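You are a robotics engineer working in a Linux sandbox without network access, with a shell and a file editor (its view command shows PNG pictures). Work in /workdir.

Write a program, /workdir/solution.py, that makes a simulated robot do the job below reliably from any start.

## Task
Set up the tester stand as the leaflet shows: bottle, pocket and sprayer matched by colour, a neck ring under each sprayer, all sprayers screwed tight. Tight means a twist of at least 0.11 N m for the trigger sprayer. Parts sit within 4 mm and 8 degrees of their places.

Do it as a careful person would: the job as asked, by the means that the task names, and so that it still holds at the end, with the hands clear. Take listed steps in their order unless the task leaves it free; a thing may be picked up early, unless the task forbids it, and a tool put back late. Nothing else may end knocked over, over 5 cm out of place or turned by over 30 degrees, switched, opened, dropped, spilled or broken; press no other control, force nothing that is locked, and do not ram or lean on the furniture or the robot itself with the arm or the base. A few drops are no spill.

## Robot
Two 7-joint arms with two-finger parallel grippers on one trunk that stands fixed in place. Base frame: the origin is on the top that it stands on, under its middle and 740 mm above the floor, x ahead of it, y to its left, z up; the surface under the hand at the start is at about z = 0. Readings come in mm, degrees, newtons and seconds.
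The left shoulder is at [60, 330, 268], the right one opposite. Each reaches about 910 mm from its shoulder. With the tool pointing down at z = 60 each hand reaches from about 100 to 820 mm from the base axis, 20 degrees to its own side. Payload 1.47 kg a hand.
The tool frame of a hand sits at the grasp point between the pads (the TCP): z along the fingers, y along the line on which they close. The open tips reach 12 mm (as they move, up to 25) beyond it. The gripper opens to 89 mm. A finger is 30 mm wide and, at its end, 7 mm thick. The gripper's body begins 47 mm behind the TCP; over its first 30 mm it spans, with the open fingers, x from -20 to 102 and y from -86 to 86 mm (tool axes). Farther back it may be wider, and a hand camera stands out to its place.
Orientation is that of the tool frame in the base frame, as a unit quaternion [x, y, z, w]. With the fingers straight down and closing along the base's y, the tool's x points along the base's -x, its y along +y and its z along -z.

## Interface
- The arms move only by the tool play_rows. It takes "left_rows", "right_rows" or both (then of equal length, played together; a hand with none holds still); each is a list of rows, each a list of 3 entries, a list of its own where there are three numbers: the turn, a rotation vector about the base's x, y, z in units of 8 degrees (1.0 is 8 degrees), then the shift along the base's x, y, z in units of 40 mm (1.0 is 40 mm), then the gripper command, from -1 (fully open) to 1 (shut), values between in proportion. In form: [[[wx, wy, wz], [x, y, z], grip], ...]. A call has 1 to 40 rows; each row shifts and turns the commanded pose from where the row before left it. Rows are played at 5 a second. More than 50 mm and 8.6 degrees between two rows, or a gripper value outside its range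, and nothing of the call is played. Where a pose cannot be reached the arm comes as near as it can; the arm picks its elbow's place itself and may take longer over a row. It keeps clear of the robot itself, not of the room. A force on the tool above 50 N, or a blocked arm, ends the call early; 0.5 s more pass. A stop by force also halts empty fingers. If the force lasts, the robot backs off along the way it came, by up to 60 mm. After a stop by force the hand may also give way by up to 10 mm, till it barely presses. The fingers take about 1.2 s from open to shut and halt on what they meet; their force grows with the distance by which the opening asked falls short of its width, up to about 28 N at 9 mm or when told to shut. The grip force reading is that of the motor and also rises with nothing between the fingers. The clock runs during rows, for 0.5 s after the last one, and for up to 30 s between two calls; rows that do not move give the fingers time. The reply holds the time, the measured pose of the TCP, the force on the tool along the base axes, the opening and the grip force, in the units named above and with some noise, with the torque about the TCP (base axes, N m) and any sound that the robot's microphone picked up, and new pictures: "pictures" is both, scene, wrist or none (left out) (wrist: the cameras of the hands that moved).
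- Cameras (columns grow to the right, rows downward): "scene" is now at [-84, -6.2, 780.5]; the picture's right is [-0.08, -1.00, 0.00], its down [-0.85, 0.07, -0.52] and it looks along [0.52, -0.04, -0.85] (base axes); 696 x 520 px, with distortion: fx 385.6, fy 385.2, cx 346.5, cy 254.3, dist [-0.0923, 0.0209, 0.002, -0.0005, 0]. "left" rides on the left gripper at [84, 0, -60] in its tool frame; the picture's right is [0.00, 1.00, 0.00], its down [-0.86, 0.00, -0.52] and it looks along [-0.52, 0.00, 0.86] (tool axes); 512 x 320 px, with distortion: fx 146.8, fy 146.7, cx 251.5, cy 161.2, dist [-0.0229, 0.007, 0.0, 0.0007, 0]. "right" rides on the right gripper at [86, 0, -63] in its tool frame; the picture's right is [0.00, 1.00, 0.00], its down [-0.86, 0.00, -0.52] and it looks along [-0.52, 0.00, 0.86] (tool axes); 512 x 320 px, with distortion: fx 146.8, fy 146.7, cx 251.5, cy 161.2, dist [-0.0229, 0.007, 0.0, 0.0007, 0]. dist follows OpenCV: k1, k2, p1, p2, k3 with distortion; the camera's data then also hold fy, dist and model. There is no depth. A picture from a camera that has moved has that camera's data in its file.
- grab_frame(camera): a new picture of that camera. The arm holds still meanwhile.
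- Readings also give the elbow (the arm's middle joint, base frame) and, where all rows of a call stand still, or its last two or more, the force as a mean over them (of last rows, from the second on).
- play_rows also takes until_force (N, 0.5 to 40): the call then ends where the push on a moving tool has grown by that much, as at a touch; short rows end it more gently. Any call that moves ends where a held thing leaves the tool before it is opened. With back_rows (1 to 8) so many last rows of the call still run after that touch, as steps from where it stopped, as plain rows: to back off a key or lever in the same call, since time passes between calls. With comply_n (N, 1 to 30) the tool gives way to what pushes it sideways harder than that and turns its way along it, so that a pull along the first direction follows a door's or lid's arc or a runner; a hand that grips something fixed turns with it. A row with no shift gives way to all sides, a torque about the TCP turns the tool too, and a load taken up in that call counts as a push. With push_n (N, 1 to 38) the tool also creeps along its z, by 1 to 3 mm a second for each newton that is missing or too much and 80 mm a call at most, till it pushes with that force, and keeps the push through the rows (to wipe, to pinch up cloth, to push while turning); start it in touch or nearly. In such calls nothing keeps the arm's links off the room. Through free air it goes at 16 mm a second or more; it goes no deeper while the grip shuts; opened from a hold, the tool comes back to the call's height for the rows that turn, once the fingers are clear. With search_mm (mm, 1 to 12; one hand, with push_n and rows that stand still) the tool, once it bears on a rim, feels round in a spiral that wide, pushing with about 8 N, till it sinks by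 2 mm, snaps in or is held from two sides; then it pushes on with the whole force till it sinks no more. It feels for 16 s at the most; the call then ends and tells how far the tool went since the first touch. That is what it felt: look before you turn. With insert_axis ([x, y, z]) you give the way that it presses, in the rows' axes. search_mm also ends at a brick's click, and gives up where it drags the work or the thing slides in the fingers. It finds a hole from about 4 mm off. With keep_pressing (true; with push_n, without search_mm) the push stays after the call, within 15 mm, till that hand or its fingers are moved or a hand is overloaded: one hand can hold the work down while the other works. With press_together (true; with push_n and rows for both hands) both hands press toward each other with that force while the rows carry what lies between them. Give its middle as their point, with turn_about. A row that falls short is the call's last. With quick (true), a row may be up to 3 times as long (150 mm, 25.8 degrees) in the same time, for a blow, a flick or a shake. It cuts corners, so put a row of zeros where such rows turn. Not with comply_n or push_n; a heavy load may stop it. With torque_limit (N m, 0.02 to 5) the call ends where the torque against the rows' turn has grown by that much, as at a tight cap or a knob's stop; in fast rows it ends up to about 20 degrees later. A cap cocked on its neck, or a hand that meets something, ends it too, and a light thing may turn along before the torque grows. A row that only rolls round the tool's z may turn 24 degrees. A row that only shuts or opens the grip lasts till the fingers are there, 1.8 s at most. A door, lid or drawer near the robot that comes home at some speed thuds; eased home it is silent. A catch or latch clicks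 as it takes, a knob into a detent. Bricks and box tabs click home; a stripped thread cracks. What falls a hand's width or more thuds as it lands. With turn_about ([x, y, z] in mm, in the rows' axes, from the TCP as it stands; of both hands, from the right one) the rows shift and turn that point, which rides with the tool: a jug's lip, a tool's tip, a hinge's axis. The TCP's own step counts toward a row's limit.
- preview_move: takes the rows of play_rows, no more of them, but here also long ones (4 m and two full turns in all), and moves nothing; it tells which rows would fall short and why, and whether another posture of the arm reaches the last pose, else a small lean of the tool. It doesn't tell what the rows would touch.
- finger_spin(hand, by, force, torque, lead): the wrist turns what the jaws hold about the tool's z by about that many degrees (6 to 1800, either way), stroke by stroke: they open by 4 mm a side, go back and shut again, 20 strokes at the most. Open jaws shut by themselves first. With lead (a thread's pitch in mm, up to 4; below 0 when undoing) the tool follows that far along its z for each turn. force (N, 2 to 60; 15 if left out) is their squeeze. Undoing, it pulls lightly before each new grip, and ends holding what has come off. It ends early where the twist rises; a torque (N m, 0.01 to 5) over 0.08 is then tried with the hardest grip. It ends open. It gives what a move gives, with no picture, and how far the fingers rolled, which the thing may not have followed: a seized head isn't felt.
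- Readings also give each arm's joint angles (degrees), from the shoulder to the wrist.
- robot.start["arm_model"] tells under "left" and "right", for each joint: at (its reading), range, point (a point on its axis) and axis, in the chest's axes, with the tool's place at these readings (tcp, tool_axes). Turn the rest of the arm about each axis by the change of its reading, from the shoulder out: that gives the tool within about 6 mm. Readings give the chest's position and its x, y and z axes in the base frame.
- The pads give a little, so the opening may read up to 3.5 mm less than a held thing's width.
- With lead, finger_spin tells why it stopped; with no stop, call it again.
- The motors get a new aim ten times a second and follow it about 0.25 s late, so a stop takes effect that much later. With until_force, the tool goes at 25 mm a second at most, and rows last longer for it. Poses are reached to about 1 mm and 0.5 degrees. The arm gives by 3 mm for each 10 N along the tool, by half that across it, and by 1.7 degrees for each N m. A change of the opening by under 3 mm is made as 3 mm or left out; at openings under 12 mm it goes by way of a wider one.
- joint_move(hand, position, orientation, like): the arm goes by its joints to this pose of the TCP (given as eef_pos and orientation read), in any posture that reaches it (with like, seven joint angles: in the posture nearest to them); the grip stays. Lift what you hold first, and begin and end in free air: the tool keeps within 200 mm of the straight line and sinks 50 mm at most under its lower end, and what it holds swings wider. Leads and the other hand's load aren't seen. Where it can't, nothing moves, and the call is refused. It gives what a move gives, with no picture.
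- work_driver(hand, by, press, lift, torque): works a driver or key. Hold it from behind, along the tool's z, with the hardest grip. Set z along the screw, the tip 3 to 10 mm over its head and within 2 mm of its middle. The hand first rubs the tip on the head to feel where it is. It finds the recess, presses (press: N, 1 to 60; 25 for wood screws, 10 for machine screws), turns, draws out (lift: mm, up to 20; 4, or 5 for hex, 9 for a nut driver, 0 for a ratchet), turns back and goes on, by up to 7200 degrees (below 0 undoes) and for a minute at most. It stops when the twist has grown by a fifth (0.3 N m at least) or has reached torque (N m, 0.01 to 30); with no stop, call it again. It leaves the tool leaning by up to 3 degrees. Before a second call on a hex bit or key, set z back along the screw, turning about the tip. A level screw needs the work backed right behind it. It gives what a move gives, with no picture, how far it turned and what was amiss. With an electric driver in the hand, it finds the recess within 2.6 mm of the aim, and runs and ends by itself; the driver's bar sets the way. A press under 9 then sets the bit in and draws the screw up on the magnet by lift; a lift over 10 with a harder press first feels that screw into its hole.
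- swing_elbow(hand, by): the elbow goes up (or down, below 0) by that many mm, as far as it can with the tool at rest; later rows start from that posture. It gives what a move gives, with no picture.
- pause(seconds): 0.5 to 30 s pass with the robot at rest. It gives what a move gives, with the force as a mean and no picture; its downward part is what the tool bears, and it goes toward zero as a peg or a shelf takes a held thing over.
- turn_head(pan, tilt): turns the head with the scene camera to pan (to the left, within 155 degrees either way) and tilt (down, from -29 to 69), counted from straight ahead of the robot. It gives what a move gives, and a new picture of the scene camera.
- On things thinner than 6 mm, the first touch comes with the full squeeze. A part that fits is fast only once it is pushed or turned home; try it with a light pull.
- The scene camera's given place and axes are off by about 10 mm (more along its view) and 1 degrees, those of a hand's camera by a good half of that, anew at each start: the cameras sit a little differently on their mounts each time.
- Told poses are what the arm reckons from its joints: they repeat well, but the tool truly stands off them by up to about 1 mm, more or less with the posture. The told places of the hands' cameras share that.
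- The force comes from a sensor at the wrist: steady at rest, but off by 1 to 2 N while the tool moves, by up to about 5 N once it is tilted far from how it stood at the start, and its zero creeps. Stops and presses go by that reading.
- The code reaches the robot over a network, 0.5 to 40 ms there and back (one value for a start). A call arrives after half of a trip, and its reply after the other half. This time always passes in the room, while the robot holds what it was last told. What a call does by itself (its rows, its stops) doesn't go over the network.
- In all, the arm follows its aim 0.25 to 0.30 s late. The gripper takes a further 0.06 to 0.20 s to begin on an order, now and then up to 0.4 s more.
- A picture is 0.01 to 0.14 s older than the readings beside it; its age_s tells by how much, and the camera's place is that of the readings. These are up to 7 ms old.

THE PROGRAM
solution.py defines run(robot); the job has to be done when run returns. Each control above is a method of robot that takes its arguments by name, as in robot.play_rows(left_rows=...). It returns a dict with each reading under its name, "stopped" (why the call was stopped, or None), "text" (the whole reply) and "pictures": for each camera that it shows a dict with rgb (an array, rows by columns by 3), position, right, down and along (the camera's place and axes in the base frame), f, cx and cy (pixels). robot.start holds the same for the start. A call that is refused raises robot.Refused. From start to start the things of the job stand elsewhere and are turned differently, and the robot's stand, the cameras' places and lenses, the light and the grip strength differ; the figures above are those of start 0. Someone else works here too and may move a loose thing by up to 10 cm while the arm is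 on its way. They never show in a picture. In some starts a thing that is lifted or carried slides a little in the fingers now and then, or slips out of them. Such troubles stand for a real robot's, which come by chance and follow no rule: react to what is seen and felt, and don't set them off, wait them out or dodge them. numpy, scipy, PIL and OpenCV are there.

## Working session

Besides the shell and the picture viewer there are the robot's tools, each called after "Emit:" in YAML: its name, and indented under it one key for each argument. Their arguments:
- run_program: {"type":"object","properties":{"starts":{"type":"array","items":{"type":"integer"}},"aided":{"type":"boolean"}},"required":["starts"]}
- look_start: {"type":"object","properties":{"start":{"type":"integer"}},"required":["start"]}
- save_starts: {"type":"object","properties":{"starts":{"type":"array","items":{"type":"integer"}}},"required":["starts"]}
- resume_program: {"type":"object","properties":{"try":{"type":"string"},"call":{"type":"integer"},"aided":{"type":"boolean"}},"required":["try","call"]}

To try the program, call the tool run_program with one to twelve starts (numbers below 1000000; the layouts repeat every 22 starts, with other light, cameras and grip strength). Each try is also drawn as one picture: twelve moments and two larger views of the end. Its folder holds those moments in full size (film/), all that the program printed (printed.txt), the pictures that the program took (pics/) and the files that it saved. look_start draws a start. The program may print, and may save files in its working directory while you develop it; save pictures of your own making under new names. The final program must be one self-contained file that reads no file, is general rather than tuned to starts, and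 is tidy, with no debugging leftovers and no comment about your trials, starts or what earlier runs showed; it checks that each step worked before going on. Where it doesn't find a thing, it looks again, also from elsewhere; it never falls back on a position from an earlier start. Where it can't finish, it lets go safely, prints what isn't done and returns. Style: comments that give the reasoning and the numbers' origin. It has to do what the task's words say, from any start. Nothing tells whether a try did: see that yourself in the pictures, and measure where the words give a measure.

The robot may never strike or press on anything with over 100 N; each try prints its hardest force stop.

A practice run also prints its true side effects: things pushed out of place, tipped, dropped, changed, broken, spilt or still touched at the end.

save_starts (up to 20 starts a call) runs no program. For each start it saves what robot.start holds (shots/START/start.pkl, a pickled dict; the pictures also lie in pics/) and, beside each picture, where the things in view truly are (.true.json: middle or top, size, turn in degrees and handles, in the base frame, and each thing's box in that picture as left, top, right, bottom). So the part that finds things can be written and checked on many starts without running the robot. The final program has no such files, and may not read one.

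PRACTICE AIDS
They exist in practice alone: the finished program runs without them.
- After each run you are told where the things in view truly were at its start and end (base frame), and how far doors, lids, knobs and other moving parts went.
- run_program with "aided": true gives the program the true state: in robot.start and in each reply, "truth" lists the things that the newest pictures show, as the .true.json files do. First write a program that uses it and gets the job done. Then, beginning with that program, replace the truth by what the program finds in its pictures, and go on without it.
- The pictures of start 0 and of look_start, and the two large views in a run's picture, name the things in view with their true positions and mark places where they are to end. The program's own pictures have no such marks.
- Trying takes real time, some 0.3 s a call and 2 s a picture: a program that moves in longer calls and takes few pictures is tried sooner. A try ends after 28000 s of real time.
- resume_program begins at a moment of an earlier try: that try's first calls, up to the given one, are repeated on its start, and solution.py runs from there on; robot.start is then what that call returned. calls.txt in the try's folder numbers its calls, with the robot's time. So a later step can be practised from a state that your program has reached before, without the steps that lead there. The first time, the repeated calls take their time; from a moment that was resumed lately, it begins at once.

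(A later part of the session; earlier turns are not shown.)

```bash
cd /workdir/dev; cat s7_bench.py; cat t7.py; cat sm.sh lg.sh
```

```text
from s6_search import *  #DEV

# ---------------------------------------------------------------- what the robot knows of the table

# The turns after which each kind looks and fits as before.
HALF_TURNS = [turn(Z, yaw) for yaw in (0, 180)]
ALIKE = {'bottle': HALF_TURNS, 'sign': HALF_TURNS, 'ring': [turn(Z, yaw) for yaw in range(0, 360, 15)],
         'post': [turn(Z, yaw) @ turn(X, flip) for yaw in range(0, 360, 90) for flip in (0, 180)],
         'sprayer': [np.eye(4)]}
# How each kind can lie, the handiest way first: which direction of its own is up, and after how much
# yaw it looks the same again.
USUAL_RESTS = {'stand': [(Z, 360)], 'leaflet': [(Z, 360)], 'rack': [(Z, 180)], 'bottle': [(Z, 180)],
               'ring': [(Z, 1)], 'sprayer': [((0, 1, -0.04), 360), ((0, -1, -0.04), 360)],
               'post': [(X, 180)], 'sign': [(Z, 180)]}
ODD_RESTS = {'bottle': [(X, 360), (Y, 360)], 'ring': [((1, 0, -0.17), 360), (-Z, 1)], 'post': [(Z, 90)],
             'sign': [((0, 0.475, 1), 360), ((1, 0, -0.16), 360)]}
# What has fallen onto something else may lie any way up: 160 directions, spread by the golden angle.
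ANY_REST = [(moved(turn(Z, 137.5 * k), (math.sqrt(1 - z * z), 0, z)), 360)
            for k, z in enumerate(np.linspace(-0.995, 0.995, 160))]
# A thing that is there has over half of its outline on edges; a wrong guess has up to about 0.4.
THERE, GONE = 0.45, 0.3
# The pads fix a held thing along their closing line; it can slide across them and swing between them.
IN_HAND, ACROSS_HAND = (1, 0.3, 1, 0.3, 1, 0.5), (2, 0.7, 2, 3, 3, 2)
SLIDES = [np.zeros(6)] + [np.eye(6)[axis] * amount for axis, amounts in (
    (2, (3, 6, 9, 13)), (4, (4, -4, 9, -9, 15, -15, 24, -24)), (0, (4, -4, 8, -8))) for amount in amounts]
# High views for the left hand, mirrored for the right: the spot from the stand's middle, azimuth and pitch.
SURVEY = (((0, 330), -90, 80), ((-40, 200), 180, 80), ((-20, 330), 90, 75), ((0, 0), 90, 70), ((0, 0), -90, 70))
ALL_OVER = [np.array([330.0, y, 0]) for y in (0, -300, 300, -560, 600)]
GUARD = 20      # the robot's own guard keeps its arms about this much farther apart than their balls need


def other(hand):
    return HANDS[1 - HANDS.index(hand)]


def rests_of(thing):
    return USUAL_RESTS[thing.kind] + ODD_RESTS.get(thing.kind, [])


def play_of(thing):
    square = abs(wrap(lean(thing.pose), 90 if thing.kind == 'post' else 360)) < 0.1
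    return STANDING if square else LYING


def around(point, reach):
    middle = np.clip(point[:2], *np.transpose(TABLE))
    return tuple((max(low, value - reach), min(high, value + reach)) for value, (low, high) in zip(middle, TABLE))


class Bench:
    """The things as last seen, the looking that finds them and the moves that keep clear of them."""

    def __init__(self, robot):
        self.robot = robot
        self.stand, self.rack = Thing('stand', stand_shape()), Thing('rack', rack_shape())
        self.leaflet = Thing('leaflet', leaflet_shape())
        self.bottles = {colour: Thing('bottle', bottle_shape(colour), colour=colour) for colour in COLOURS}
        self.sprayers = {colour: Thing('sprayer', sprayer_shape(colour), colour=colour) for colour in COLOURS}
        self.rings = [Thing('ring', ring_shape()) for _ in COLOURS]
        self.post, self.sign = Thing('post', post_shape()), Thing('sign', sign_shape())
        # In the order of the search: what is found is masked, so the large and the coloured come first.
        self.things = [self.stand, self.leaflet, self.rack, *reversed(self.bottles.values()), *self.rings,
                       self.post, *reversed(self.sprayers.values()), self.sign]
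        self.fixed = {self.stand, self.rack, self.leaflet}      # with what has been put in its place
        self.grips = {}         # for each hand that holds something: the thing and its pose in the tool frame
        self.last_seen = {}     # the pose of each thing when it went missing
        self.given_up = set()   # the things that were sought in vain
        self.bound_for = {}     # the pose to which each thing was being carried
        self.random = np.random.default_rng(0)
        DEBUG.bench = self  #DEV

    def known(self, *without):
        for hand, (thing, grip) in self.grips.items():
            thing.pose = self.robot.pose(hand) @ grip
        return [thing for thing in self.things if thing.pose is not None and thing not in without]

    def forget(self, thing):
        self.last_seen[thing], thing.pose = thing.pose, None
        self.fixed.discard(thing)
        self.given_up.discard(thing)

    def hands_for(self, point):
        return sorted(HANDS, key=lambda hand: np.linalg.norm(self.robot.arms[hand].foot - point))

    def rack_holes(self):
        """The poses in which a sprayer can hang in the rack."""
        return [] if self.rack.pose is None else [self.rack.pose @ shift(0, y, RACK_TOP) @ half
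                                                  for y in RACK_HOLES for half in HALF_TURNS]

    # ------------------------------------------------------------ moving

    def load(self, hand):
        return self.grips[hand][0].put(self.grips[hand][1]) if hand in self.grips else None

    def parked_parts(self, hand):
        arm = self.robot.arms[hand]
        return [MAST, *arm.parts(arm.parked, arm.tool(arm.parked), WIDE, GUARD)]

    def space(self, hand, *without, arm_parts=None):
        """The room for a hand. The other arm counts as parked unless it holds something."""
        if arm_parts is None:
            arm_parts = self.robot.parts(other(hand)) if other(hand) in self.grips else self.parked_parts(other(hand))
        return Space(self.robot.arms[hand], self.known(*without, *self.grips.get(hand, ())[:1]) + arm_parts)

    def route(self, hand, goal, space):
        return space.route(self.robot.joints(hand), goal, self.robot.opening(hand), self.load(hand))

    def back_off(self, hand):
        """Moves the hand some 70 mm, by touch, in the direction in which it has most room."""
        robot, space = self.robot, self.space(hand, arm_parts=self.robot.parts(other(hand)))
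        start, opening, load, options = robot.pose(hand), robot.opening(hand), self.load(hand), []
        # Some of the directions are drawn by lot, so that a way that was refused is not planned again.
        for direction in [Z, -start[:3, 2], *unit(self.random.normal(size=(12, 3)) + Z)]:
            poses = leg(start, shift(*70 * direction) @ start, 12)
            postures = space.arm.track(robot.joints(hand), poses)
            if postures and direction[2] > -0.1:
                options.append((100 * space.crowding(poses, opening, 5, load) + space.crowding(poses[-1:], opening, 40, load)
                                + 1e3 * (not space.admits(postures[-1:], opening, 3, load)) + self.random.random(), poses[-1]))
        if options:
            DEBUG.log('  back off', hand, (min(options, key=lambda option: option[0])[1] - start)[:3, 3], min(option[0] for option in options))  #DEV
            robot.touch(hand, min(options, key=lambda option: option[0])[1], 8)

    def move(self, hand, goal, space):
        """Goes to goal. Where there is no way, or the robot balks, it backs off and plans anew."""
        for _ in range(4):
            try:
                if way := self.route(hand, goal, space):
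                    return self.robot.travel(hand, way)
                DEBUG.log('  no way', hand, goal[:3, 3])  #DEV
            except Balked:
                DEBUG.log('  balked', hand, sys.exc_info()[1])  #DEV
                pass
            self.back_off(hand)
        raise Trouble(f'the {hand} hand has no free way to where it is needed')

    def park(self, hand):
        aside = self.robot.arms[hand].tool(self.robot.arms[hand].parked)
        if apart(self.robot.pose(hand), aside) > 20:
            self.move(hand, aside, self.space(hand, arm_parts=self.robot.parts(other(hand))))

    def travel(self, hand, goal):
        if other(hand) not in self.grips:
            self.park(other(hand))
        self.move(hand, goal, self.space(hand))

    def view_from(self, hand, spot, distance, azimuth, pitch, floor=OVERHEAD):
        """A list of one picture from about there, with all of the hand above floor; empty if it cannot get there."""
        space, inward = self.space(hand), unit((self.robot.arms[hand].foot - spot) * (1, 1, 0))
        for nearer, swung in ((0, 0), (0, 25), (0, -25), (70, 0), (-70, 0), (140, 0), (140, 30), (140, -30)):
            pose = viewpoint(spot + nearer * inward, distance, azimuth + swung, pitch)
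            pose = raised(pose, max(floor - moved(pose, carried_points(WIDE, None, 10.0))[:, 2].min(), 0))
            if self.route(hand, pose, space):
                with contextlib.suppress(Trouble):
                    self.travel(hand, pose)
                    return [self.robot.view(hand)]
        return []

    # ------------------------------------------------------------ finding

    def settle(self, thing, pose, views, reaches=(5, 4, 3, 2, 1.5)):
        """The thing fitted from pose on to the six views that show most of it, and how well it matches."""
        guess, others = thing.put(pose), self.known(thing)
        views = sorted(views, key=lambda view: -len(view.outline(guess, others)[0]))[:6]
        fit(views, [guess], others, play_of(guess), reaches)
        # Two things cannot be in one place.
        shared = np.mean(Space(None, others + [MAST]).tree.query(guess.points(), distance_upper_bound=2)[0] < 2)
        return guess.pose, match(views, guess, others)[0] * (shared < 0.15 or pose is self.bound_for.get(thing))

    def choose(self, thing, guesses, views, *reaches):
        """Gives the thing the best of these poses, if the views bear it out."""
        results = [self.settle(thing, guess, views, *reaches) for guess in guesses]
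        pose, quality = max(results, key=lambda result: result[1])
        DEBUG.log('find', thing.name, thing.put(pose).middle(), f'lean {lean(pose):.0f}', np.array([q for _, q in results]), DEBUG.off(self.robot, thing.put(pose)))  #DEV
        # Much of the rack may be under sprayers that are not yet known.
        thing.pose = pose if quality > (GONE if thing is self.rack else THERE) else None

    def find(self, views, area=TABLE, fallen=False):
        """Searches the views for the things that are missing."""
        for thing in self.things:
            if thing is self.sprayers[COLOURS[-1]] and self.rack.pose is not None:
                for sprayer in reversed(self.sprayers.values()):
                    if sprayer.pose is None:
                        self.choose(sprayer, self.rack_holes(), views)
            if thing.pose is None:
                # The scan tells the leaflet's yaw poorly, so more of its guesses are tried.
                guesses = scan(views, thing, rests_of(thing) if fallen else USUAL_RESTS[thing.kind], self.known(), area,
                               24 if thing is self.leaflet else 10 if fallen else 5)
                self.choose(thing, guesses + [poses[thing] for poses in (self.last_seen, self.bound_for) if thing in poses], views)

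    def calibrate(self, views, reaches):
        """The stand has sharp edges and a known size, so views of it from several sides tell the cameras' errors."""
        cameras = list({view.camera: None for view in views})
        fit(views, [self.stand], self.known(self.stand), STANDING, reaches, cameras=cameras)

    def find_stand(self, first_guess):
        """Looks from both hands at first_guess and, if need be, all over the table; gives the pictures."""
        for spot in [first_guess, *ALL_OVER[:3]]:
            views = [view for hand, side in zip(HANDS, (1, -1)) for (x, y), azimuth, pitch in SURVEY
                     for view in self.view_from(hand, spot + (x, y * side, 0), 430, azimuth * side, pitch, 320)]
            for guess in scan(views, self.stand, USUAL_RESTS['stand'], [], TABLE, 3) if views else ():
                self.stand.pose = guess
                self.calibrate(views, (10, 8, 6, 4, 3, 2, 1.5))
                if match(views, self.stand, [])[0] > THERE:
                    return views
                self.stand.pose = None
                for view in views:
                    view.camera.error = np.eye(4)
        raise Trouble('the stand was not found')

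    def survey(self):
        """Looks the table over from above, corrects the cameras and finds the things."""
        robot = self.robot
        for hand in HANDS:      # over the leaflet, 265 mm tall, which has not been found yet
            robot.asked[hand] = WIDE
            robot.go(hand, raised(robot.pose(hand), max(380 - robot.pose(hand)[2, 3], 0)))
        for hand in HANDS:
            self.park(hand)
        scene = robot.view('scene')
        rough = scan([scene], self.stand, USUAL_RESTS['stand'], [], TABLE, 1)[0]
        views = self.find_stand(rough[:3, 3])
        if offset(self.stand, rough, self.stand.pose) < 60:
            # The head camera saw the stand at rough; it is turned and shifted so as to see it where it is.
            scene.camera.error = inverse(scene.told) @ self.stand.pose @ inverse(rough) @ scene.told
            fit([scene], [self.stand], [], FIXED, (8, 6, 4, 3, 2, 1.5), cameras=[scene.camera])
        self.find(views + [scene])
        # Only near views tell a camera's shift from its tilt.
        for hand in reversed(HANDS):
            for azimuth, pitch in ((180, 60), (0, 75)):
                views += self.view_from(hand, self.stand.pose[:3, 3], 230, azimuth, pitch,
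                                        90 if len(self.known()) == len(self.things) else OVERHEAD)
        self.calibrate(views, (4, 3, 2, 1.5))
        fit([scene], [self.stand], [], FIXED, cameras=[scene.camera])
        for thing in self.known(self.stand):
            thing.pose = self.settle(thing, thing.pose, views + [scene])[0]
        DEBUG.log('stand', self.stand.pose[:3, 3], heading(self.stand.pose), *[np.r_[c.error[:3, 3], rotvec(c.error) * 10] for c in robot.cameras.values()])  #DEV
        self.seek_all()

    def seek(self, thing):
        """Looks for a thing from three sides if it is missing: where it last was, at the rack, then all over."""
        spots = [thing.put(self.last_seen[thing]).middle()] if thing in self.last_seen else []
        spots += [self.rack.middle()] if self.rack.pose is not None and thing.kind == 'sprayer' else []
        for spot in spots + ALL_OVER:
            if thing.pose is not None:
                return
            DEBUG.tag = 'seek'  #DEV
            spot = np.r_[np.clip(spot[0], 150, 560), spot[1], 20]
            hand = self.hands_for(spot)[0]
            self.robot.open_to(hand, WIDE)
            floor = 320 if self.leaflet.pose is None else OVERHEAD
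            views = [view for azimuth in (70, 180, -70) for view in self.view_from(hand, spot, 320, azimuth, 60, floor)]
            if views:
                self.refresh(views)     # its fall may have moved others
                self.find(views, around(spot, 350), fallen=True)
            if views and thing.pose is None and thing in self.last_seen:
                guesses = scan(views, thing, ANY_REST, self.known(), around(spot, 170), 30, 200)
                self.choose(thing, guesses, views, (10, 8, 6, 5, 4, 3, 2, 1.5))
        if thing.pose is None:
            self.given_up.add(thing)
            raise Trouble(f'the {thing.name} was not found')

    def seek_all(self):
        """Looks once for each thing that is missing, as what is not known might be knocked over."""
        for thing in self.things:
            if thing not in self.given_up:
                with contextlib.suppress(Trouble):
                    self.seek(thing)

    def refresh(self, views, target=None):
        """Checks the loose things in new pictures and corrects target; tells whether all were where they had been."""
        lost = []
        for thing in self.known(*self.fixed, *(held for held, _ in self.grips.values())):
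            seen, others = thing.put(thing.pose), self.known(thing)
            whole = any(view.unblocked(thing.points()).mean() > 0.8 for view in views)
            if thing is target or (whole and match(views, thing, others)[1] > 80):
                # From one side, a bottle's outline says little about its yaw.
                play = (5, 5, 0.7, 1.5, 1.5, 0.4 if thing.kind == 'bottle' else 5)
                fit(views, [seen], others, np.minimum(play_of(thing), play), (5, 4, 3, 2, 1.5))
                quality = match(views, seen, others)[0]
                DEBUG.log('  see', thing.name, seen.middle() - thing.middle(), quality, DEBUG.off(self.robot, seen)) if thing is target or quality < 0.4 else 0  #DEV
                if quality < (THERE if thing is target else GONE):
                    lost.append(thing)
                elif thing is target:
                    thing.pose = seen.pose
        for thing in lost:
            self.forget(thing)
        return not lost

    def measure(self, hand, view, play):
        """Finds how the held thing sits in the fingers, where it may have slid or swung."""
        thing, grip = self.grips[hand]
        tool, others, results = self.robot.pose(hand), self.known(thing), []
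        for slide in SLIDES:
            seen = thing.put(tool @ twist(slide) @ grip)
            fit([view], [seen], others, play, (3, 2, 1.5, 1.5), frame=tool @ shift(z=10))
            # Its weight draws it out along the fingers; any other slide has to be much plainer to be believed.
            doubt = 0.02 if slide[2] else 0.14 * any(slide)
            results.append((match([view], seen, others)[0] - doubt, seen.pose))
            if results[-1][0] > 0.58:
                break
        quality, pose = max(results, key=lambda result: result[0])
        DEBUG.log('  held', thing.name, (inverse(tool) @ pose)[:3, 3] - grip[:3, 3], rotvec(inverse(tool) @ pose @ inverse(grip)), quality, len(results), DEBUG.off(self.robot, thing), DEBUG.off(self.robot, thing.put(pose)))  #DEV
        if quality < GONE or not self.robot.holds(hand):
            raise Trouble(f'the {thing.name} is not to be seen in the {hand} hand')
        self.grips[hand] = thing, inverse(tool) @ pose
# offline planning check
from dv import *
import sys
for st in map(int,sys.argv[1:]):
    r,V=load(f'012_start{st}','snap000*')
    P,C=pickle.load(open(f'/tmp/bench{st}.pkl','rb'))
    b=Bench(r); H=Hands(b)
    for x,p in zip(b.things,P): x.pose=p
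    T=[t for t in V[0].l.get('truth',[])+truth(st) if 'leaf' in t['name']]
    b.leaflet.pose=shift(T[0]['centre'][0],T[0]['centre'][1],0)@turn(Z,T[0]['yaw']+90)@shift(-94) if T else None
    def go(th,goal):
        t=time.time(); goals=[goal@a for a in ALIKE[th[0].kind]]
        try: x,p=H.choose(th,goals)
        except Trouble as e: print(st,e); th[0].pose=goal; return
        g=inverse(p.grasp.pose); d=p.grasp.placing and H.placement(p.hand,x,g,goals) is not None
        m=None if d or lean(x.pose)<30 else next(H.meetings(p.hand,x,g,p.grasp.width,goals),None)
        if not d or lean(x.pose@p.grasp.pose)<170 or time.time()-t>6: print(st,x.name,p.hand,'tilt %.0f'%(180-lean(x.pose@p.grasp.pose)),p.opening,'z %.0f'%p.grasp.pose[2,3],'direct' if d else 'RELAY' if m is None else ('over',m[0][:3,3],r.arms[p.hand].posture(m[0])),'%.1fs'%(time.time()-t))
        x.pose=goal; b.fixed.add(x)
    S=b.stand.pose
    for c in COLOURS: go([b.bottles[c]],S@shift(*SEATS[c]))
    for c in COLOURS[::-1]: go(sorted([x for x in b.rings if x not in b.fixed],key=lambda x:apart(x.pose,b.bottles[c].pose)),S@shift(*SEATS[c])@shift(z=126))
    for c in COLOURS: go([b.sprayers[c]],S@shift(*SEATS[c])@shift(z=156))
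    go([b.post],S@shift(z=133)); go([b.sign],S@shift(z=236))
#!/bin/bash
# sm.sh RUN-prefix : short summary of the unusual events
for d in /workdir/runs/$1*; do echo "== $(basename $d) $(grep -c ' placed ' $d/log.txt) placed, pressed $(grep -c ' pressed ' $d/log.txt), twist $(grep -B1 ' placed .* sprayer' $d/log.txt | grep tighten | awk '{printf "%.0f/%.2f ", $(NF-2), $(NF-1)}') $(tail -1 $d/log.txt | cut -c1-12)"
grep -E 'TROUBLE|dropped|balked|no way|back off|set down' $d/log.txt | sed -e 's/  */ /g; s/\[ /[/g; s/ \]/]/g' | cut -c1-${W:-200} | head -${2:-12}
awk '/ stand \[/{f=1} f && / find /' $d/log.txt | sed -e 's/  */ /g; s/\[ /[/g; s/ \]/]/g' | cut -c1-170 | head -${3:-4}
done
#!/bin/bash
# lg.sh RUN [tail] [grep -v pattern]
grep '^\[' /workdir/runs/$1/log.txt | grep -v -E "${3:-\] find}" | sed -e 's/  */ /g; s/\[ /[/g; s/ \]/]/g' | cut -c1-${W:-170} | tail -${2:-40}
```

```bash
cd /workdir/dev; cat s4_arm.py s2_shapes.py s0_debug.py
```

```text
from s1_geom import *  #DEV

# ---------------------------------------------------------------- the robot's build

WIDE = 88.8             # the gripper's full opening
LENS = np.array([85.0, 0.0, -61.0])     # the hand camera's place and line of sight in the tool frame
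SIGHT = unit([-0.52, 0.0, 0.86])

# Balls that enclose the right arm (the left is its mirror image): the last joint that moves each, its
# middle with all joints at zero and counted from the arm's foot, and its radius. They are sized on the
# arm's outline in the pictures. The lower arm and the hand can swing against the column.
COLUMN = ([(0, (0, 0, 0), 70)] + [(0, (0, 0, z), 55) for z in (55, 100, 145)] + [(0, (0, 20, 200), 60)]
          + [(0, (0, y, 268), 62) for y in (0, 60)] + [(1, (0, y, 335), 58) for y in (0, 50)])
UPPER_ARM = ([(1, (0, 0, z), 56) for z in (390, 440)] + [(2, (15, y, 495), 58) for y in (-25, 25)]
             + [(2, (52, y, 560), 62) for y in (-55, 0, 55)] + [(3, (5, y, 625), 58) for y in (-30, 30)])
LOWER_ARM = ([(3, (-25, 0, z), 52) for z in (685, 735, 785)]
             + [(4, (-25, y, z), 52) for y in (-35, 35) for z in (845, 902)]
             + [(5, (-65, 0, 902), 52), (5, (-101, 0, 902), 52), (5, (-101, 0, 950), 50), (6, (-101, 0, 995), 48)])
BALLS = COLUMN + UPPER_ARM + LOWER_ARM
# The head camera's mast: its foot, its bracket, the pole that leans back and the head.
MAST = Thing('mast', Shape(('robot', rod(112, 0, 60)), ('robot', block(180, 60, 45, 105, -35)),
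                           ('robot', solid(oblong(44, 40, 100), oblong(44, 40, 700, -120))),
                           ('robot', block(150, 130, 680, 860, -95))), shift())


def tip_depth(opening):
    """How far the fingertips stand beyond the TCP: they swing on links 55 mm long."""
    return math.sqrt(55 ** 2 - (opening / 2 - 8.9) ** 2) - 30


@functools.lru_cache(None)
def hand_shape(opening):
    """The gripper at a whole number of mm of opening, with the hump on its back, its camera and the bracket."""
    tip, pad, knuckle = tip_depth(opening), opening / 2, 42 + (WIDE - opening) / 12
    parts = [solid(rounded(78, 100, 36, -150, 2), rounded(70, 108, 26, -95, 2), rounded(42, 90, 12, -47, 2))]
    for side in (1, -1):
        parts.append(solid(*(oblong(a, outer - inner, tip - back, 0, side * (pad + (inner + outer) / 2))
                             for a, inner, outer, back in ((34, 30 - pad, knuckle, 84), (34, 6, knuckle, 62),
                                                           (34, 0, 26, 42), (30, 0, 12, 34), (30, 0, 11, 9),
                                                           (28, 0, 7, 0)))))
    parts += [block(25, 38, -120, -81, -42.5), block(36, 36, -82, -44, 86),
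              slab([(30, -150), (55, -150), (100, -82), (75, -82)], 20)]
    return Shape(*(('robot', rings) for rings in parts))


@functools.lru_cache(None)
def ball_shape(radius):
    return Shape(('robot', ball(radius)))


class Arm:
    """Kinematics from the robot's own arm model."""

    def __init__(self, hand, start):
        model, chest = start['arm_model'][hand], np.array(start['chest position'])
        self.hand, self.side = hand, 1 if hand == 'left' else -1
        self.reference, self.limits = np.array(model['at']), np.array(model['range'])
        self.points, self.axes = model['point'] + chest, unit(model['axis'])
        self.foot = self.points[0] * (1, 1, 0)
        self.tcp = shift(*(model['tcp'] + chest)) @ turn(Rotation.from_matrix(
            np.transpose(model['tool_axes'])).as_rotvec(degrees=True))
        zero = inverse(self.links(np.zeros(7)))
        self.carrier = np.array([link for link, _, _ in BALLS])
        self.middles = np.array([moved(zero[link], self.foot + (x, -self.side * y, z)) for link, (x, y, z), _ in BALLS])
        self.radii = np.array([radius for _, _, radius in BALLS], float)
        # Parked, the arm points outward with its hand 400 mm up and its last joint in mid range.
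        self.parked = np.array([-80.0, -12.0, 0.0, 97.0, 0.0, 95.0, 0.0])

    def links(self, joints):
        """How each link has moved from the posture in which the model was given."""
        steps = np.tile(np.eye(4), (7, 1, 1))
        steps[:, :3, :3] = Rotation.from_rotvec(self.axes * np.radians(joints - self.reference)[:, None]).as_matrix()
        steps[:, :3, 3] = self.points - np.einsum('nij,nj->ni', steps[:, :3, :3], self.points)
        return np.array(list(itertools.accumulate(steps, np.matmul)))

    def tool(self, joints):
        return self.links(joints)[6] @ self.tcp

    def balls(self, joints):
        links = self.links(joints)[self.carrier]
        return np.einsum('nij,nj->ni', links[:, :3, :3], self.middles) + links[:, :3, 3]

    def slack(self, joints):
        """Above 0 where all joints keep 5 degrees from their limits and the elbow 15 from straight (23 degrees)."""
        return min(np.min(np.ptp(self.limits, axis=1) / 2 - np.abs(joints - self.limits.mean(1))) - 5, joints[3] - 38)

    def solve(self, joints, pose, least_slack=0.0, free=np.ones(7), rounds=6):
        """Joints near these that reach pose, or None. Like the robot in its rows, it moves the joints least."""
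        for _ in range(rounds):
            links = self.links(joints)
            tool = links[6] @ self.tcp
            spin = pose[:3, :3] @ tool[:3, :3].T
            # 200 mm count as much as one radian.
            error = np.r_[(pose[:3, 3] - tool[:3, 3]) / 200, (spin - spin.T)[(2, 0, 1), (1, 2, 0)] / 2]
            if error @ error < 1e-5 and np.trace(spin) > 2:
                return joints if self.slack(joints) > least_slack else None
            axes = np.einsum('nij,nj->ni', links[:, :3, :3], self.axes)
            points = np.einsum('nij,nj->ni', links[:, :3, :3], self.points) + links[:, :3, 3]
            rates = np.c_[np.cross(axes, tool[:3, 3] - points) / 200, axes] * free[:, None]
            change = np.degrees(rates @ np.linalg.solve(rates.T @ rates + 1e-4 * np.eye(6), error))
            joints = wrap(joints + change * min(1, 25 / max(np.abs(change).max(), 1e-9)))
        return None

    def to_wrist(self, pose):
        """From the shoulder, 268 mm up, to the wrist, 247 mm behind the TCP."""
        return moved(pose, (0, 0, -247)) - self.foot - 268 * Z

    def drawn_in(self, pose):
        """The pose shifted level toward the shoulder, as far as is needed to reach it with ease."""
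        x, y, z = self.to_wrist(pose)
        excess = math.hypot(x, y) - math.sqrt(max(700 ** 2 - z ** 2, 0))
        return shift(*unit((-x, -y, 0)) * max(excess, 0)) @ pose

    def posture(self, pose):
        """The joints that reach pose with the elbow straight up, or None."""
        x, y, z = self.to_wrist(pose)
        if math.hypot(x, y, z) > 730:
            return None
        joints = np.array([math.degrees(math.atan2(y, x)) * self.axes[0, 2], 10, 0, 100, 0, 70, 0])
        joints[6] = heading(inverse(self.tool(joints)) @ pose) * -self.side
        return self.solve(joints, pose, free=np.array([1, 1, 0, 1, 1, 1, 1]), rounds=25)

    def track(self, joints, poses):
        """The postures that follow poses from joints on, or None."""
        postures = [joints]
        for pose in poses:
            postures.append(self.solve(postures[-1], pose, min(self.slack(joints) - 1, 0)))
            if postures[-1] is None:
                return None
        return postures

    def parts(self, joints, tool, opening, swell=0):
        """The arm, thicker by swell all round, and its hand as things."""
        return [Thing('hand', hand_shape(round(opening)), tool),
                *(Thing('arm', ball_shape(radius + swell), shift(*middle))
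                  for middle, radius in zip(self.balls(joints), self.radii))]
from s1_geom import *  #DEV

# ---------------------------------------------------------------- the things
# Sizes are measured from close pictures. Each thing's frame is the one it has on the finished
# stand, whose x runs from the front row to the back row.

SEATS = {'white': (-58, -58, 8), 'red': (-58, 58, 8), 'green': (58, -58, 38), 'blue': (58, 58, 38)}
POCKET_DEPTH, SOCKET_FLOOR, SOCKET_DEPTH = 33.7, 8.0, 36.6
SHOULDER, MOUTH = 126.0, 159.5      # heights on a bottle
TUBE, HEAD_TOP = 108.0, 54.0        # below and above the rim of a sprayer's collar
POST_LENGTH, SIGN_DEPTH = 250.0, 20.0
RACK_TOP, RACK_HOLES = 122.5, (-90, -30, 30, 90)


def pocket(a, b, depth, seat):
    """Walls 3.6 mm thick round an opening of a by b, bevelled inward at the top."""
    return hollow(oblong(a, b, 0), oblong(a + 7.2, b + 7.2, 0), oblong(a + 7.6, b + 7.6, depth),
                  oblong(a, b, depth - 3)) + seat


def stand_shape():
    return Shape(('slate', block(195, 230, 0, 8)), ('slate', block(70, 208, 8, 38, 58.7)),
                 ('steel', pocket(17.4, 17.4, SOCKET_DEPTH, (0, 0, SOCKET_FLOOR))),
                 *((colour, pocket(45.6, 65.9, POCKET_DEPTH, seat)) for colour, seat in SEATS.items()))


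def rack_shape():
    parts = [('steel', block(40, 250, 110.5, RACK_TOP))]
    for y in (-118, 118):
        parts += [('steel', block(40, 13, 4, 110.5, 0, y)), ('steel', block(70, 22, 0, 4, 0, y))]
    parts += [('dark', rod(9.7, RACK_TOP - 1, RACK_TOP + 0.1, 3) + (0, y, 0)) for y in RACK_HOLES]
    return Shape(*parts)


def leaflet_shape():
    """A board that leans back by 29 degrees, with the dark view from above at its lower right."""
    return Shape(('dark', moved(turn(Y, 29), block(4, 91, 26, 106, 0, -151))),
                 ('paper', moved(turn(Y, 29), block(3, 420, 0, 303))))


def bottle_shape(colour):
    body = solid(rounded(39, 60.5, 10, 0), rounded(42, 63.4, 11, 3), rounded(42, 63.4, 11, 95), circle(42, SHOULDER))
    neck = solid(circle(24, SHOULDER), circle(24, MOUTH), circle(18, MOUTH))
    return Shape((colour, body), ([colour] * 3 + ['dark'], neck), ('print', block(43, 39, 52, 91)))


def ring_shape():
    return Shape(('yellow', hollow(circle(33, 0), circle(40.7, 0), circle(34.5, 18), circle(26.3, 18))))


def sprayer_shape(colour):
    head = [(-33.5, 36.6), (-14.6, 29.5), (19.2, 27.7), (29.7, 31.7), (27.6, 43.5), (14.1, HEAD_TOP), (-34, HEAD_TOP)]
    trigger = [(-28.7, 31), (-32, 8.8), (-40.1, -8.6), (-38, -9.8), (-27.9, 8.4), (-21, 31)]
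    return Shape((colour, slab(head, 25.2)), (colour, rod(31.5, 0.5, 16.5)), ('white', rod(18, 16.5, 28, 3)),
                 ('white', rod(4.2, -TUBE, 0.5, 2)), ('white', slab(trigger, 10.5)),
                 ('white', block(12.4, 15.5, 38.2, 52.8, -40.2)))


def post_shape():
    return Shape(('post', block(16, 16, -POST_LENGTH / 2, POST_LENGTH / 2)))


def sign_shape():
    return Shape(('red', block(4.6, 130, 25, 89)), ('red', block(24.7, 24.7, 0, 25)))
import pickle as _pickle, time as _time, sys  #DEV
class DEBUG:  #DEV
    truth = []; n = 0; tag = ''; save = True; t0 = _time.time()  #DEV
    @classmethod  #DEV
    def snap(c, cam, pic, last, robot):  #DEV
        if c.save: _pickle.dump(dict(pic=pic, state=c.state(robot), truth=c.truth, last={k: v for k, v in last.items() if k not in ('pictures', 'text')}), open(f'snap{c.n:03d}_{cam}_{c.tag}.pkl', 'wb'))  #DEV
        c.n += 1  #DEV
    @classmethod  #DEV
    def state(c, robot):  #DEV
        b = c.bench; b.known()  #DEV
        return dict(poses=[t.pose for t in b.things], cams={k: v.error for k, v in robot.cameras.items()}, grips={h: (b.things.index(t), g) for h, (t, g) in b.grips.items()}, fixed=[b.things.index(t) for t in b.fixed], asked=dict(robot.asked), grasp=c.hands.grasp and tuple(c.hands.grasp), screwed={b.things.index(t): a for t, a in c.job.screwed.items()}, start={k: robot.controls.start[k] for k in ('arm_model', 'chest position')})  #DEV
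    @classmethod  #DEV
    def log(c, *a):  #DEV
        import numpy  #DEV
        print(f'[{c.n:3d} {_time.time() - c.t0:4.0f}s]', *(numpy.array2string(x, precision=2 if abs(x).max() < 3 else 1, suppress_small=True) if isinstance(x, numpy.ndarray) else f'{x:.2f}' if isinstance(x, float) else x for x in a), file=open('log.txt', 'a'))  #DEV
    @classmethod  #DEV
    def off(c, robot, thing):  #DEV
        import numpy  #DEV
        t = [numpy.array(t['centre']) for t in c.truth if thing.kind in t['name']]  #DEV
        return '' if not t else 'off ' + numpy.array2string(min((thing.middle() - p for p in t), key=numpy.linalg.norm), precision=1, suppress_small=True)  #DEV
    saved = None  #DEV
    @classmethod  #DEV
    def wrap(c, controls):  #DEV
        if c.saved is None: return controls  #DEV
        import base64  #DEV
        c.saved = _pickle.loads(base64.b64decode(c.saved))  #DEV
        class Proxy:  #DEV
            start = {**controls.start, **c.saved['start']}  #DEV
            def __getattr__(self, name): return getattr(controls, name)  #DEV
        return Proxy()  #DEV
    @classmethod  #DEV
    def restore(c, job):  #DEV
        s, b = c.saved, job.bench  #DEV
        if s is None: return  #DEV
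        import numpy  #DEV
        A = lambda p: None if p is None else numpy.array(p)  #DEV
        c.n = s['n']; b.survey = lambda: None  #DEV
        for t, p in zip(b.things, s['poses']): t.pose = A(p)  #DEV
        for k, e in s['cams'].items(): job.robot.cameras[k].error = A(e)  #DEV
        b.grips = {h: (b.things[i], A(g)) for h, (i, g) in s['grips'].items()}; b.fixed = {b.things[i] for i in s['fixed']}  #DEV
        job.robot.asked = s['asked']; job.screwed = {b.things[i]: a for i, a in s.get('screwed', {}).items()}; job.hands.grasp = s['grasp'] and Grasp(A(s['grasp'][0]), *s['grasp'][1:])  #DEV
```

```bash
cd /workdir/dev; export OMP_NUM_THREADS=1; (time python t7.py 0 2 4 6 > /tmp/a.txt 2>&1) 2>/dev/null & (python t7.py 9 11 12 15 > /tmp/b.txt 2>&1); wait; cat /tmp/a.txt /tmp/b.txt | sed -e 's/  */ /g' | cut -c1-150
```

```text
0 white bottle left tilt 35 46 z 158 direct 1.5s
0 ring right tilt 15 61.5 z 30 direct 1.7s
0 ring right tilt 28 61.5 z 31 direct 0.8s
0 ring right tilt 15 61.5 z 30 direct 1.2s
0 ring right tilt 28 61.5 z 31 direct 1.7s
0 no hand can get at the green sprayer
0 blue sprayer right tilt 4 26.2 z -52 ('over', array([ 243.6, -152. , 201.6]), array([ 2.2, -31.8, 0. , 159.8, 46.3, 83.1, 85.6])) 5.1s
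0 post right tilt 0 38 z 35 ('over', array([ 285.6, -165. , 183.1]), array([ 3.7, -25.3, 0. , 155.4, 43.2, 75.1, -132.5])) 2.4s
2 white bottle left tilt 35 46 z 158 direct 1.0s
2 ring right tilt 15 61.5 z 30 direct 1.9s
2 ring right tilt 28 61.5 z 31 direct 0.8s
2 ring right tilt 15 61.5 z 30 direct 1.7s
2 ring right tilt 28 61.5 z 31 direct 0.7s
2 red sprayer right tilt 3 26.2 z -52 ('over', array([243.6, -42. , 201.6]), array([ 28.2, -25.3, 0. , 156.7, 60.4, 65. , 95.1])) 2.9s
2 green sprayer right tilt 18 26.2 z -99 ('over', array([248.3, 41. , 197.9]), array([ 65.2, -24.5, 0. , 159.2, -127. , 21.4, -76.2])) 10.6s
2 blue sprayer right tilt 24 26.2 z -30 ('over', array([260. , 68.3, 220.4]), array([ 59.8, -17. , 0. , 143.4, 22.4, 33.8, 133.2])) 7.8s
2 post left tilt 0 38 z 0 ('over', array([255.2, -58.9, 200.2]), array([ 66. , -20. , 0. , 154.3, -98.4, 21.7, 77.5])) 2.2s
2 sign left tilt 20 26.6 z 85 direct 0.3s
4 ring left tilt 15 61.5 z 30 direct 0.9s
4 ring right tilt 15 61.5 z 30 direct 1.1s
4 ring right tilt 15 61.5 z 30 direct 1.4s
4 red sprayer right tilt 3 26.2 z -52 ('over', array([243.6, -42. , 201.6]), array([ 28.2, -25.3, 0. , 156.7, 60.4, 65.1, 95.1])) 2.4s
4 blue sprayer left tilt 0 48 z 54 direct 6.7s
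4 post right tilt 45 38 z 9 ('over', array([253.2, 47.3, 218.3]), array([ 40.1, -17.4, 0. , 157. , 98.8, 57.1, -105.4])) 10.2s
4 sign left tilt 20 26.6 z 85 direct 0.2s
6 blue bottle left tilt 20 46 z 158 direct 0.8s
6 ring right tilt 15 61.5 z 30 direct 1.4s
6 ring right tilt 28 61.5 z 31 direct 1.7s
6 ring right tilt 28 61.5 z 31 direct 0.8s
6 ring right tilt 28 61.5 z 31 direct 0.8s
6 red sprayer left tilt 28 26.2 z -99 ('over', array([350. , -34. , 217.8]), array([ 44.6, -12.9, 0. , 141.4, 46.6, 34.3, -80.8])) 85.3s
6 post left tilt 25 38 z 5 ('over', array([248.7, 58.2, 300.4]), array([ 17.1, -40.1, 0. , 156.5, 64.3, 78.6, 100.5])) 6.1s
6 sign left tilt 40 26.6 z 85 direct 0.2s
9 white bottle left tilt 20 46 z 158 direct 1.7s
9 blue bottle left tilt 35 46 z 158 direct 0.6s
9 ring left tilt 28 51.5 z 31 direct 2.4s
9 ring left tilt 15 61.5 z 30 direct 1.2s
9 ring right tilt 15 61.5 z 30 direct 1.1s
9 ring right tilt 28 61.5 z 31 direct 0.8s
9 red sprayer right tilt 4 26.2 z -52 ('over', array([243.4, -41.8, 201.3]), array([ 28.2, -25.3, 0. , 156.9, 61. , 64.9, -85.2])) 5.3s
9 blue sprayer right tilt 16 26.2 z -99 ('over', array([260. , 42.5, 192.9]), array([ 55.1, -21.2, 0. , 157. , 99.5, 28.3, 57.3])) 8.1s
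9 post left tilt 25 38 z -75 RELAY 3.0s
9 sign left tilt 40 26.6 z 85 direct 0.4s
11 white bottle left tilt 35 46 z 158 direct 1.1s
11 green bottle left tilt 20 46 z 158 direct 0.5s
11 ring right tilt 28 61.5 z 31 direct 0.8s
11 ring right tilt 28 61.5 z 31 direct 0.8s
11 ring right tilt 28 61.5 z 31 direct 1.1s
11 ring right tilt 28 61.5 z 31 direct 0.7s
11 white sprayer right tilt 4 26.2 z -30 ('over', array([254.1, -40.7, 219.7]), array([ 33.7, -18.1, 0. , 141.6, 39.2, 71.8, 112.6])) 5.2s
11 red sprayer right tilt 2 26.2 z -52 ('over', array([260. , 59.3, 213.5]), array([ 59.2, -17.9, 0. , 145.3, 23.2, 33.1, 131.8])) 3.0s
11 green sprayer right tilt 3 26.2 z -52 ('over', array([440. , -42. , 197.2]), array([ 23.4, -4.2, 0. , 136.4, 62.4, 46.9, 68.8])) 6.0s
11 post right tilt 25 38 z -5 ('over', array([440. , -62.4, 228.6]), array([ 22.5, -9.2, 0. , 134.5, 47.5, 49.5, 82.2])) 5.2s
11 sign left tilt 20 26.6 z 85 direct 0.3s
12 white bottle left tilt 20 46 z 158 direct 1.0s
12 blue bottle left tilt 35 46 z 158 direct 0.6s
12 ring right tilt 15 61.5 z 30 direct 0.9s
12 ring right tilt 15 61.5 z 30 direct 1.6s
12 ring right tilt 28 61.5 z 31 direct 0.7s
12 red sprayer right tilt 36 26.2 z -103 ('over', array([260. , 35.4, 204.5]), array([ 48.4, -23.4, 0. , 160.9, 109.3, 39.6, 44.8])) 8.0s
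12 blue sprayer left tilt 0 48 z 54 direct 6.9s
12 post right tilt 0 38 z 35 ('over', array([236.6, -60.6, 189.4]), array([ 25. , -27. , 0. , 160. , 59.9, 66.3, -87.8])) 5.0s
15 white bottle left tilt 20 46 z 158 direct 1.1s
15 ring left tilt 15 61.5 z 30 direct 3.6s
15 ring right tilt 28 61.5 z 31 direct 4.9s
15 ring right tilt 15 61.5 z 30 direct 6.3s
15 ring right tilt 58 61.5 z 28 RELAY 5.5s
15 white sprayer right tilt 4 26.2 z -52 ('over', array([243.6, -42. , 201.6]), array([ 28.2, -25.3, 0. , 156.7, 60.5, 65. , 95.1])) 4.3s
15 red sprayer right tilt 49 16.2 z -26 RELAY 13.7s
15 green sprayer right tilt 17 26.2 z -99 ('over', array([468.5, -61.2, 192.9]), array([ 11.5, 15. , 0. , 115.3, 54.7, 76.9, 49.6])) 7.2s
15 post right tilt 25 38 z -75 ('over', array([260. , -96.6, 311.1]), array([ 27.8, -54.4, 0. , 155. , 36.4, 64.9, 106.2])) 7.9s
15 sign left tilt 20 26.6 z 85 direct 0.2s
```

View /workdir/start0/pics/000_scene.png

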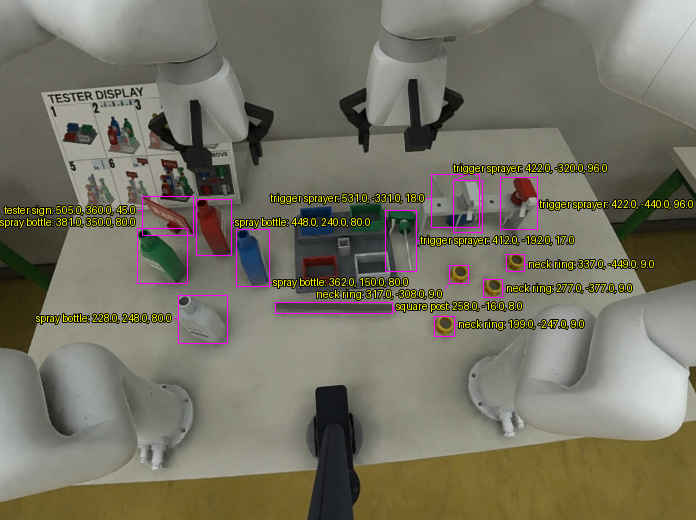

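```bash
cd /workdir/dev; cat dv.py
```

```text
# dev helpers for the final modules
from s9_job import *
from s2_shapes import *
import pickle,glob,time,re
np.set_printoptions(precision=1,suppress=True,linewidth=160)
class Ctl:
    class Refused(Exception): pass
def load(run,pat='snap*'):
    st=int(re.search(r'start(\d+)',run).group(1))
    c=Ctl(); c.start=pickle.load(open(f'/workdir/shots/{st%22}/start.pkl','rb')); r=Robot(c); V=[]
    for f in sorted(glob.glob(f'/workdir/runs/{run}/{pat}')):
        d=pickle.load(open(f,'rb')); r.reading=d['last']; n=f.split('/')[-1][:-4].split('_')
        v=View(d['pic'],r.cameras[n[1]],r.parts(*HANDS)); v.cam=n[1]; v.tag=n[2]; v.n=int(n[0][4:]); v.l=d['last']; V.append(v)
    return r,V
def truth(st):
    import json
    return json.load(open(f'/workdir/shots/{st%22}/pics/000_scene.true.json'))['things']
def tile(v,th,ot=(),size=400,pad=8,whole=False):
    ot=list(ot); o=[v.outline(t,ot+th[:i]+th[i+1:]) for i,t in enumerate(th)]
    uv=np.vstack([a[1] for a in o]); nr=np.vstack([a[2] for a in o]); ex=np.vstack([a[3] for a in o])
    off,w=v.find_edges(uv,nr,ex,1.5) if len(uv) else (np.zeros(0),np.zeros(0))
    box=uv if len(uv)>3 else np.clip(v.project(th[0].points()),0,v.size)
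    c=(box.min(0)+box.max(0))/2; h=(box.max(0)-box.min(0)).max()/2+pad; H=size
    if whole: c=v.size/2; h=v.size[0]/2; H=int(size*320/512)
    k=size/2/h*(1 if v.size[0]>600 else -1); m=np.array([size,H])/2
    im=cv2.warpAffine(np.clip(v.image[:,:,::-1]*190,0,255).astype(np.uint8),np.array([[k,0,m[0]-k*c[0]],[0,k,m[1]-k*c[1]]]),(size,H),flags=cv2.INTER_CUBIC)
    for p,g in zip(m+k*(uv-c),(w>0.4)&(np.abs(off)<0.9)): cv2.circle(im,(int(p[0]*16),int(p[1]*16)),12 if abs(k)<3 else 18,(255,0,255) if g else (255,255,0),-1,cv2.LINE_AA,4)
    cv2.putText(im,f'{getattr(v,"n","")} {th[0].name}',(3,12),0,0.4,(0,0,255),1)
    return im
def sheet(out,ims,cols):
    ims=list(ims)
    while len(ims)%cols: ims.append(np.zeros_like(ims[0]))
    cv2.imwrite(out,np.vstack([np.hstack(ims[i:i+cols]) for i in range(0,len(ims),cols)]))
def err(c): return np.r_[c.error[:3,3],rotvec(c.error)*10]
def state(run,n):
    """bench and view as they were at log number n"""
    f=glob.glob(f'/workdir/runs/{run}/snap{n-1:03d}*')[0]; d=pickle.load(open(f,'rb')); st=int(re.search(r'start(\d+)',run).group(1))
    c=Ctl(); c.start=pickle.load(open(f'/workdir/shots/{st%22}/start.pkl','rb')); r=Robot(c); r.reading=d['last']; b=Bench(r); s=d['state']
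    for t,p in zip(b.things,s['poses']): t.pose=p
    for k,e in s['cams'].items(): r.cameras[k].error=e
    b.grips={h:(b.things[i],g) for h,(i,g) in s['grips'].items()}; b.fixed={b.things[i] for i in s['fixed']}
    r.asked=dict(s['asked'])
    cam=f.split('/')[-1].split('_')[1]; v=View(d['pic'],r.cameras[cam],r.parts(*HANDS)); v.n=n; v.cam=cam; DEBUG.truth=d['truth']
    return r,b,v
def setjoints(r,h,j,opening=None):
    p=r.arms[h].tool(j); r.reading=dict(r.reading); r.reading[h+'_joint angles']=list(j); r.reading[h+'_eef_pos']=list(p[:3,3]); r.reading[h+'_orientation']=Rotation.from_matrix(p[:3,:3]).as_quat().tolist()
    if opening is not None: r.reading[h+'_grip_width']=opening
def why(sp,P,op,margin,load=None,tag=''):
    arm=sp.arm
    if P is None: print('  ',tag,'track fails'); return False
    for k,q in enumerate(P):
        if sp.admits([q],op,margin,load): continue
        balls,radii,pose=arm.balls(q),arm.radii,arm.tool(q); column,lower=slice(len(COLUMN)),slice(-len(LOWER_ARM),None)
        hand=moved(pose,carried_points(op,load,4.)); near=np.vstack([np.c_[hand,np.full(len(hand),3.)],np.c_[balls[lower],radii[lower]]])
        g=[sp.gap(balls[i:i+1],radii[i]) for i in range(column.stop,len(balls))]; d,i=sp.tree.query(hand)
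        print('  ',tag,f'{k}/{len(P)}',q,'column %.0f arm %.0f (ball %d) hand %.1f at'%((cdist(near[:,:3],balls[column])-near[:,3:]-radii[column]).min(),min(g),np.argmin(g)+column.stop,d.min()),sp.tree.data[i[d.argmin()]],'zmin %.0f xmax %.0f'%(hand[:,2].min(),hand[:,0].max())); return False
    return True
def whyroute(sp,j,goal,op,load=None):
    arm=sp.arm; start=arm.tool(j); print('goal',goal[:3,3],arm.posture(goal),sp.fits(goal,op,3,load))
    hang=max(-(carried_points(op,load,10.)@p[2,:3]).min() for p in (start,goal))
    for height in OVERHEAD+hang+np.array([0,40,80,120,170]):
        first,last=(p if p[2,3]>=height else arm.drawn_in(raised(p,height-p[2,3])) for p in (start,goal))
        over=arm.posture(last); print(' h %.0f'%height,over,sp.fits(first,op,15,load),sp.fits(last,op,15,load))
        if over is None: continue
        why(sp,arm.track(over,leg(last,goal)),op,3,load,'down'); T=arm.track(j,leg(start,first)); why(sp,T,op,1,load,'up')
        if T: why(sp,np.linspace(T[-1],over,2+int(np.abs((over-T[-1])/SWING_STEP).max())),op,15,load,'swing')
```

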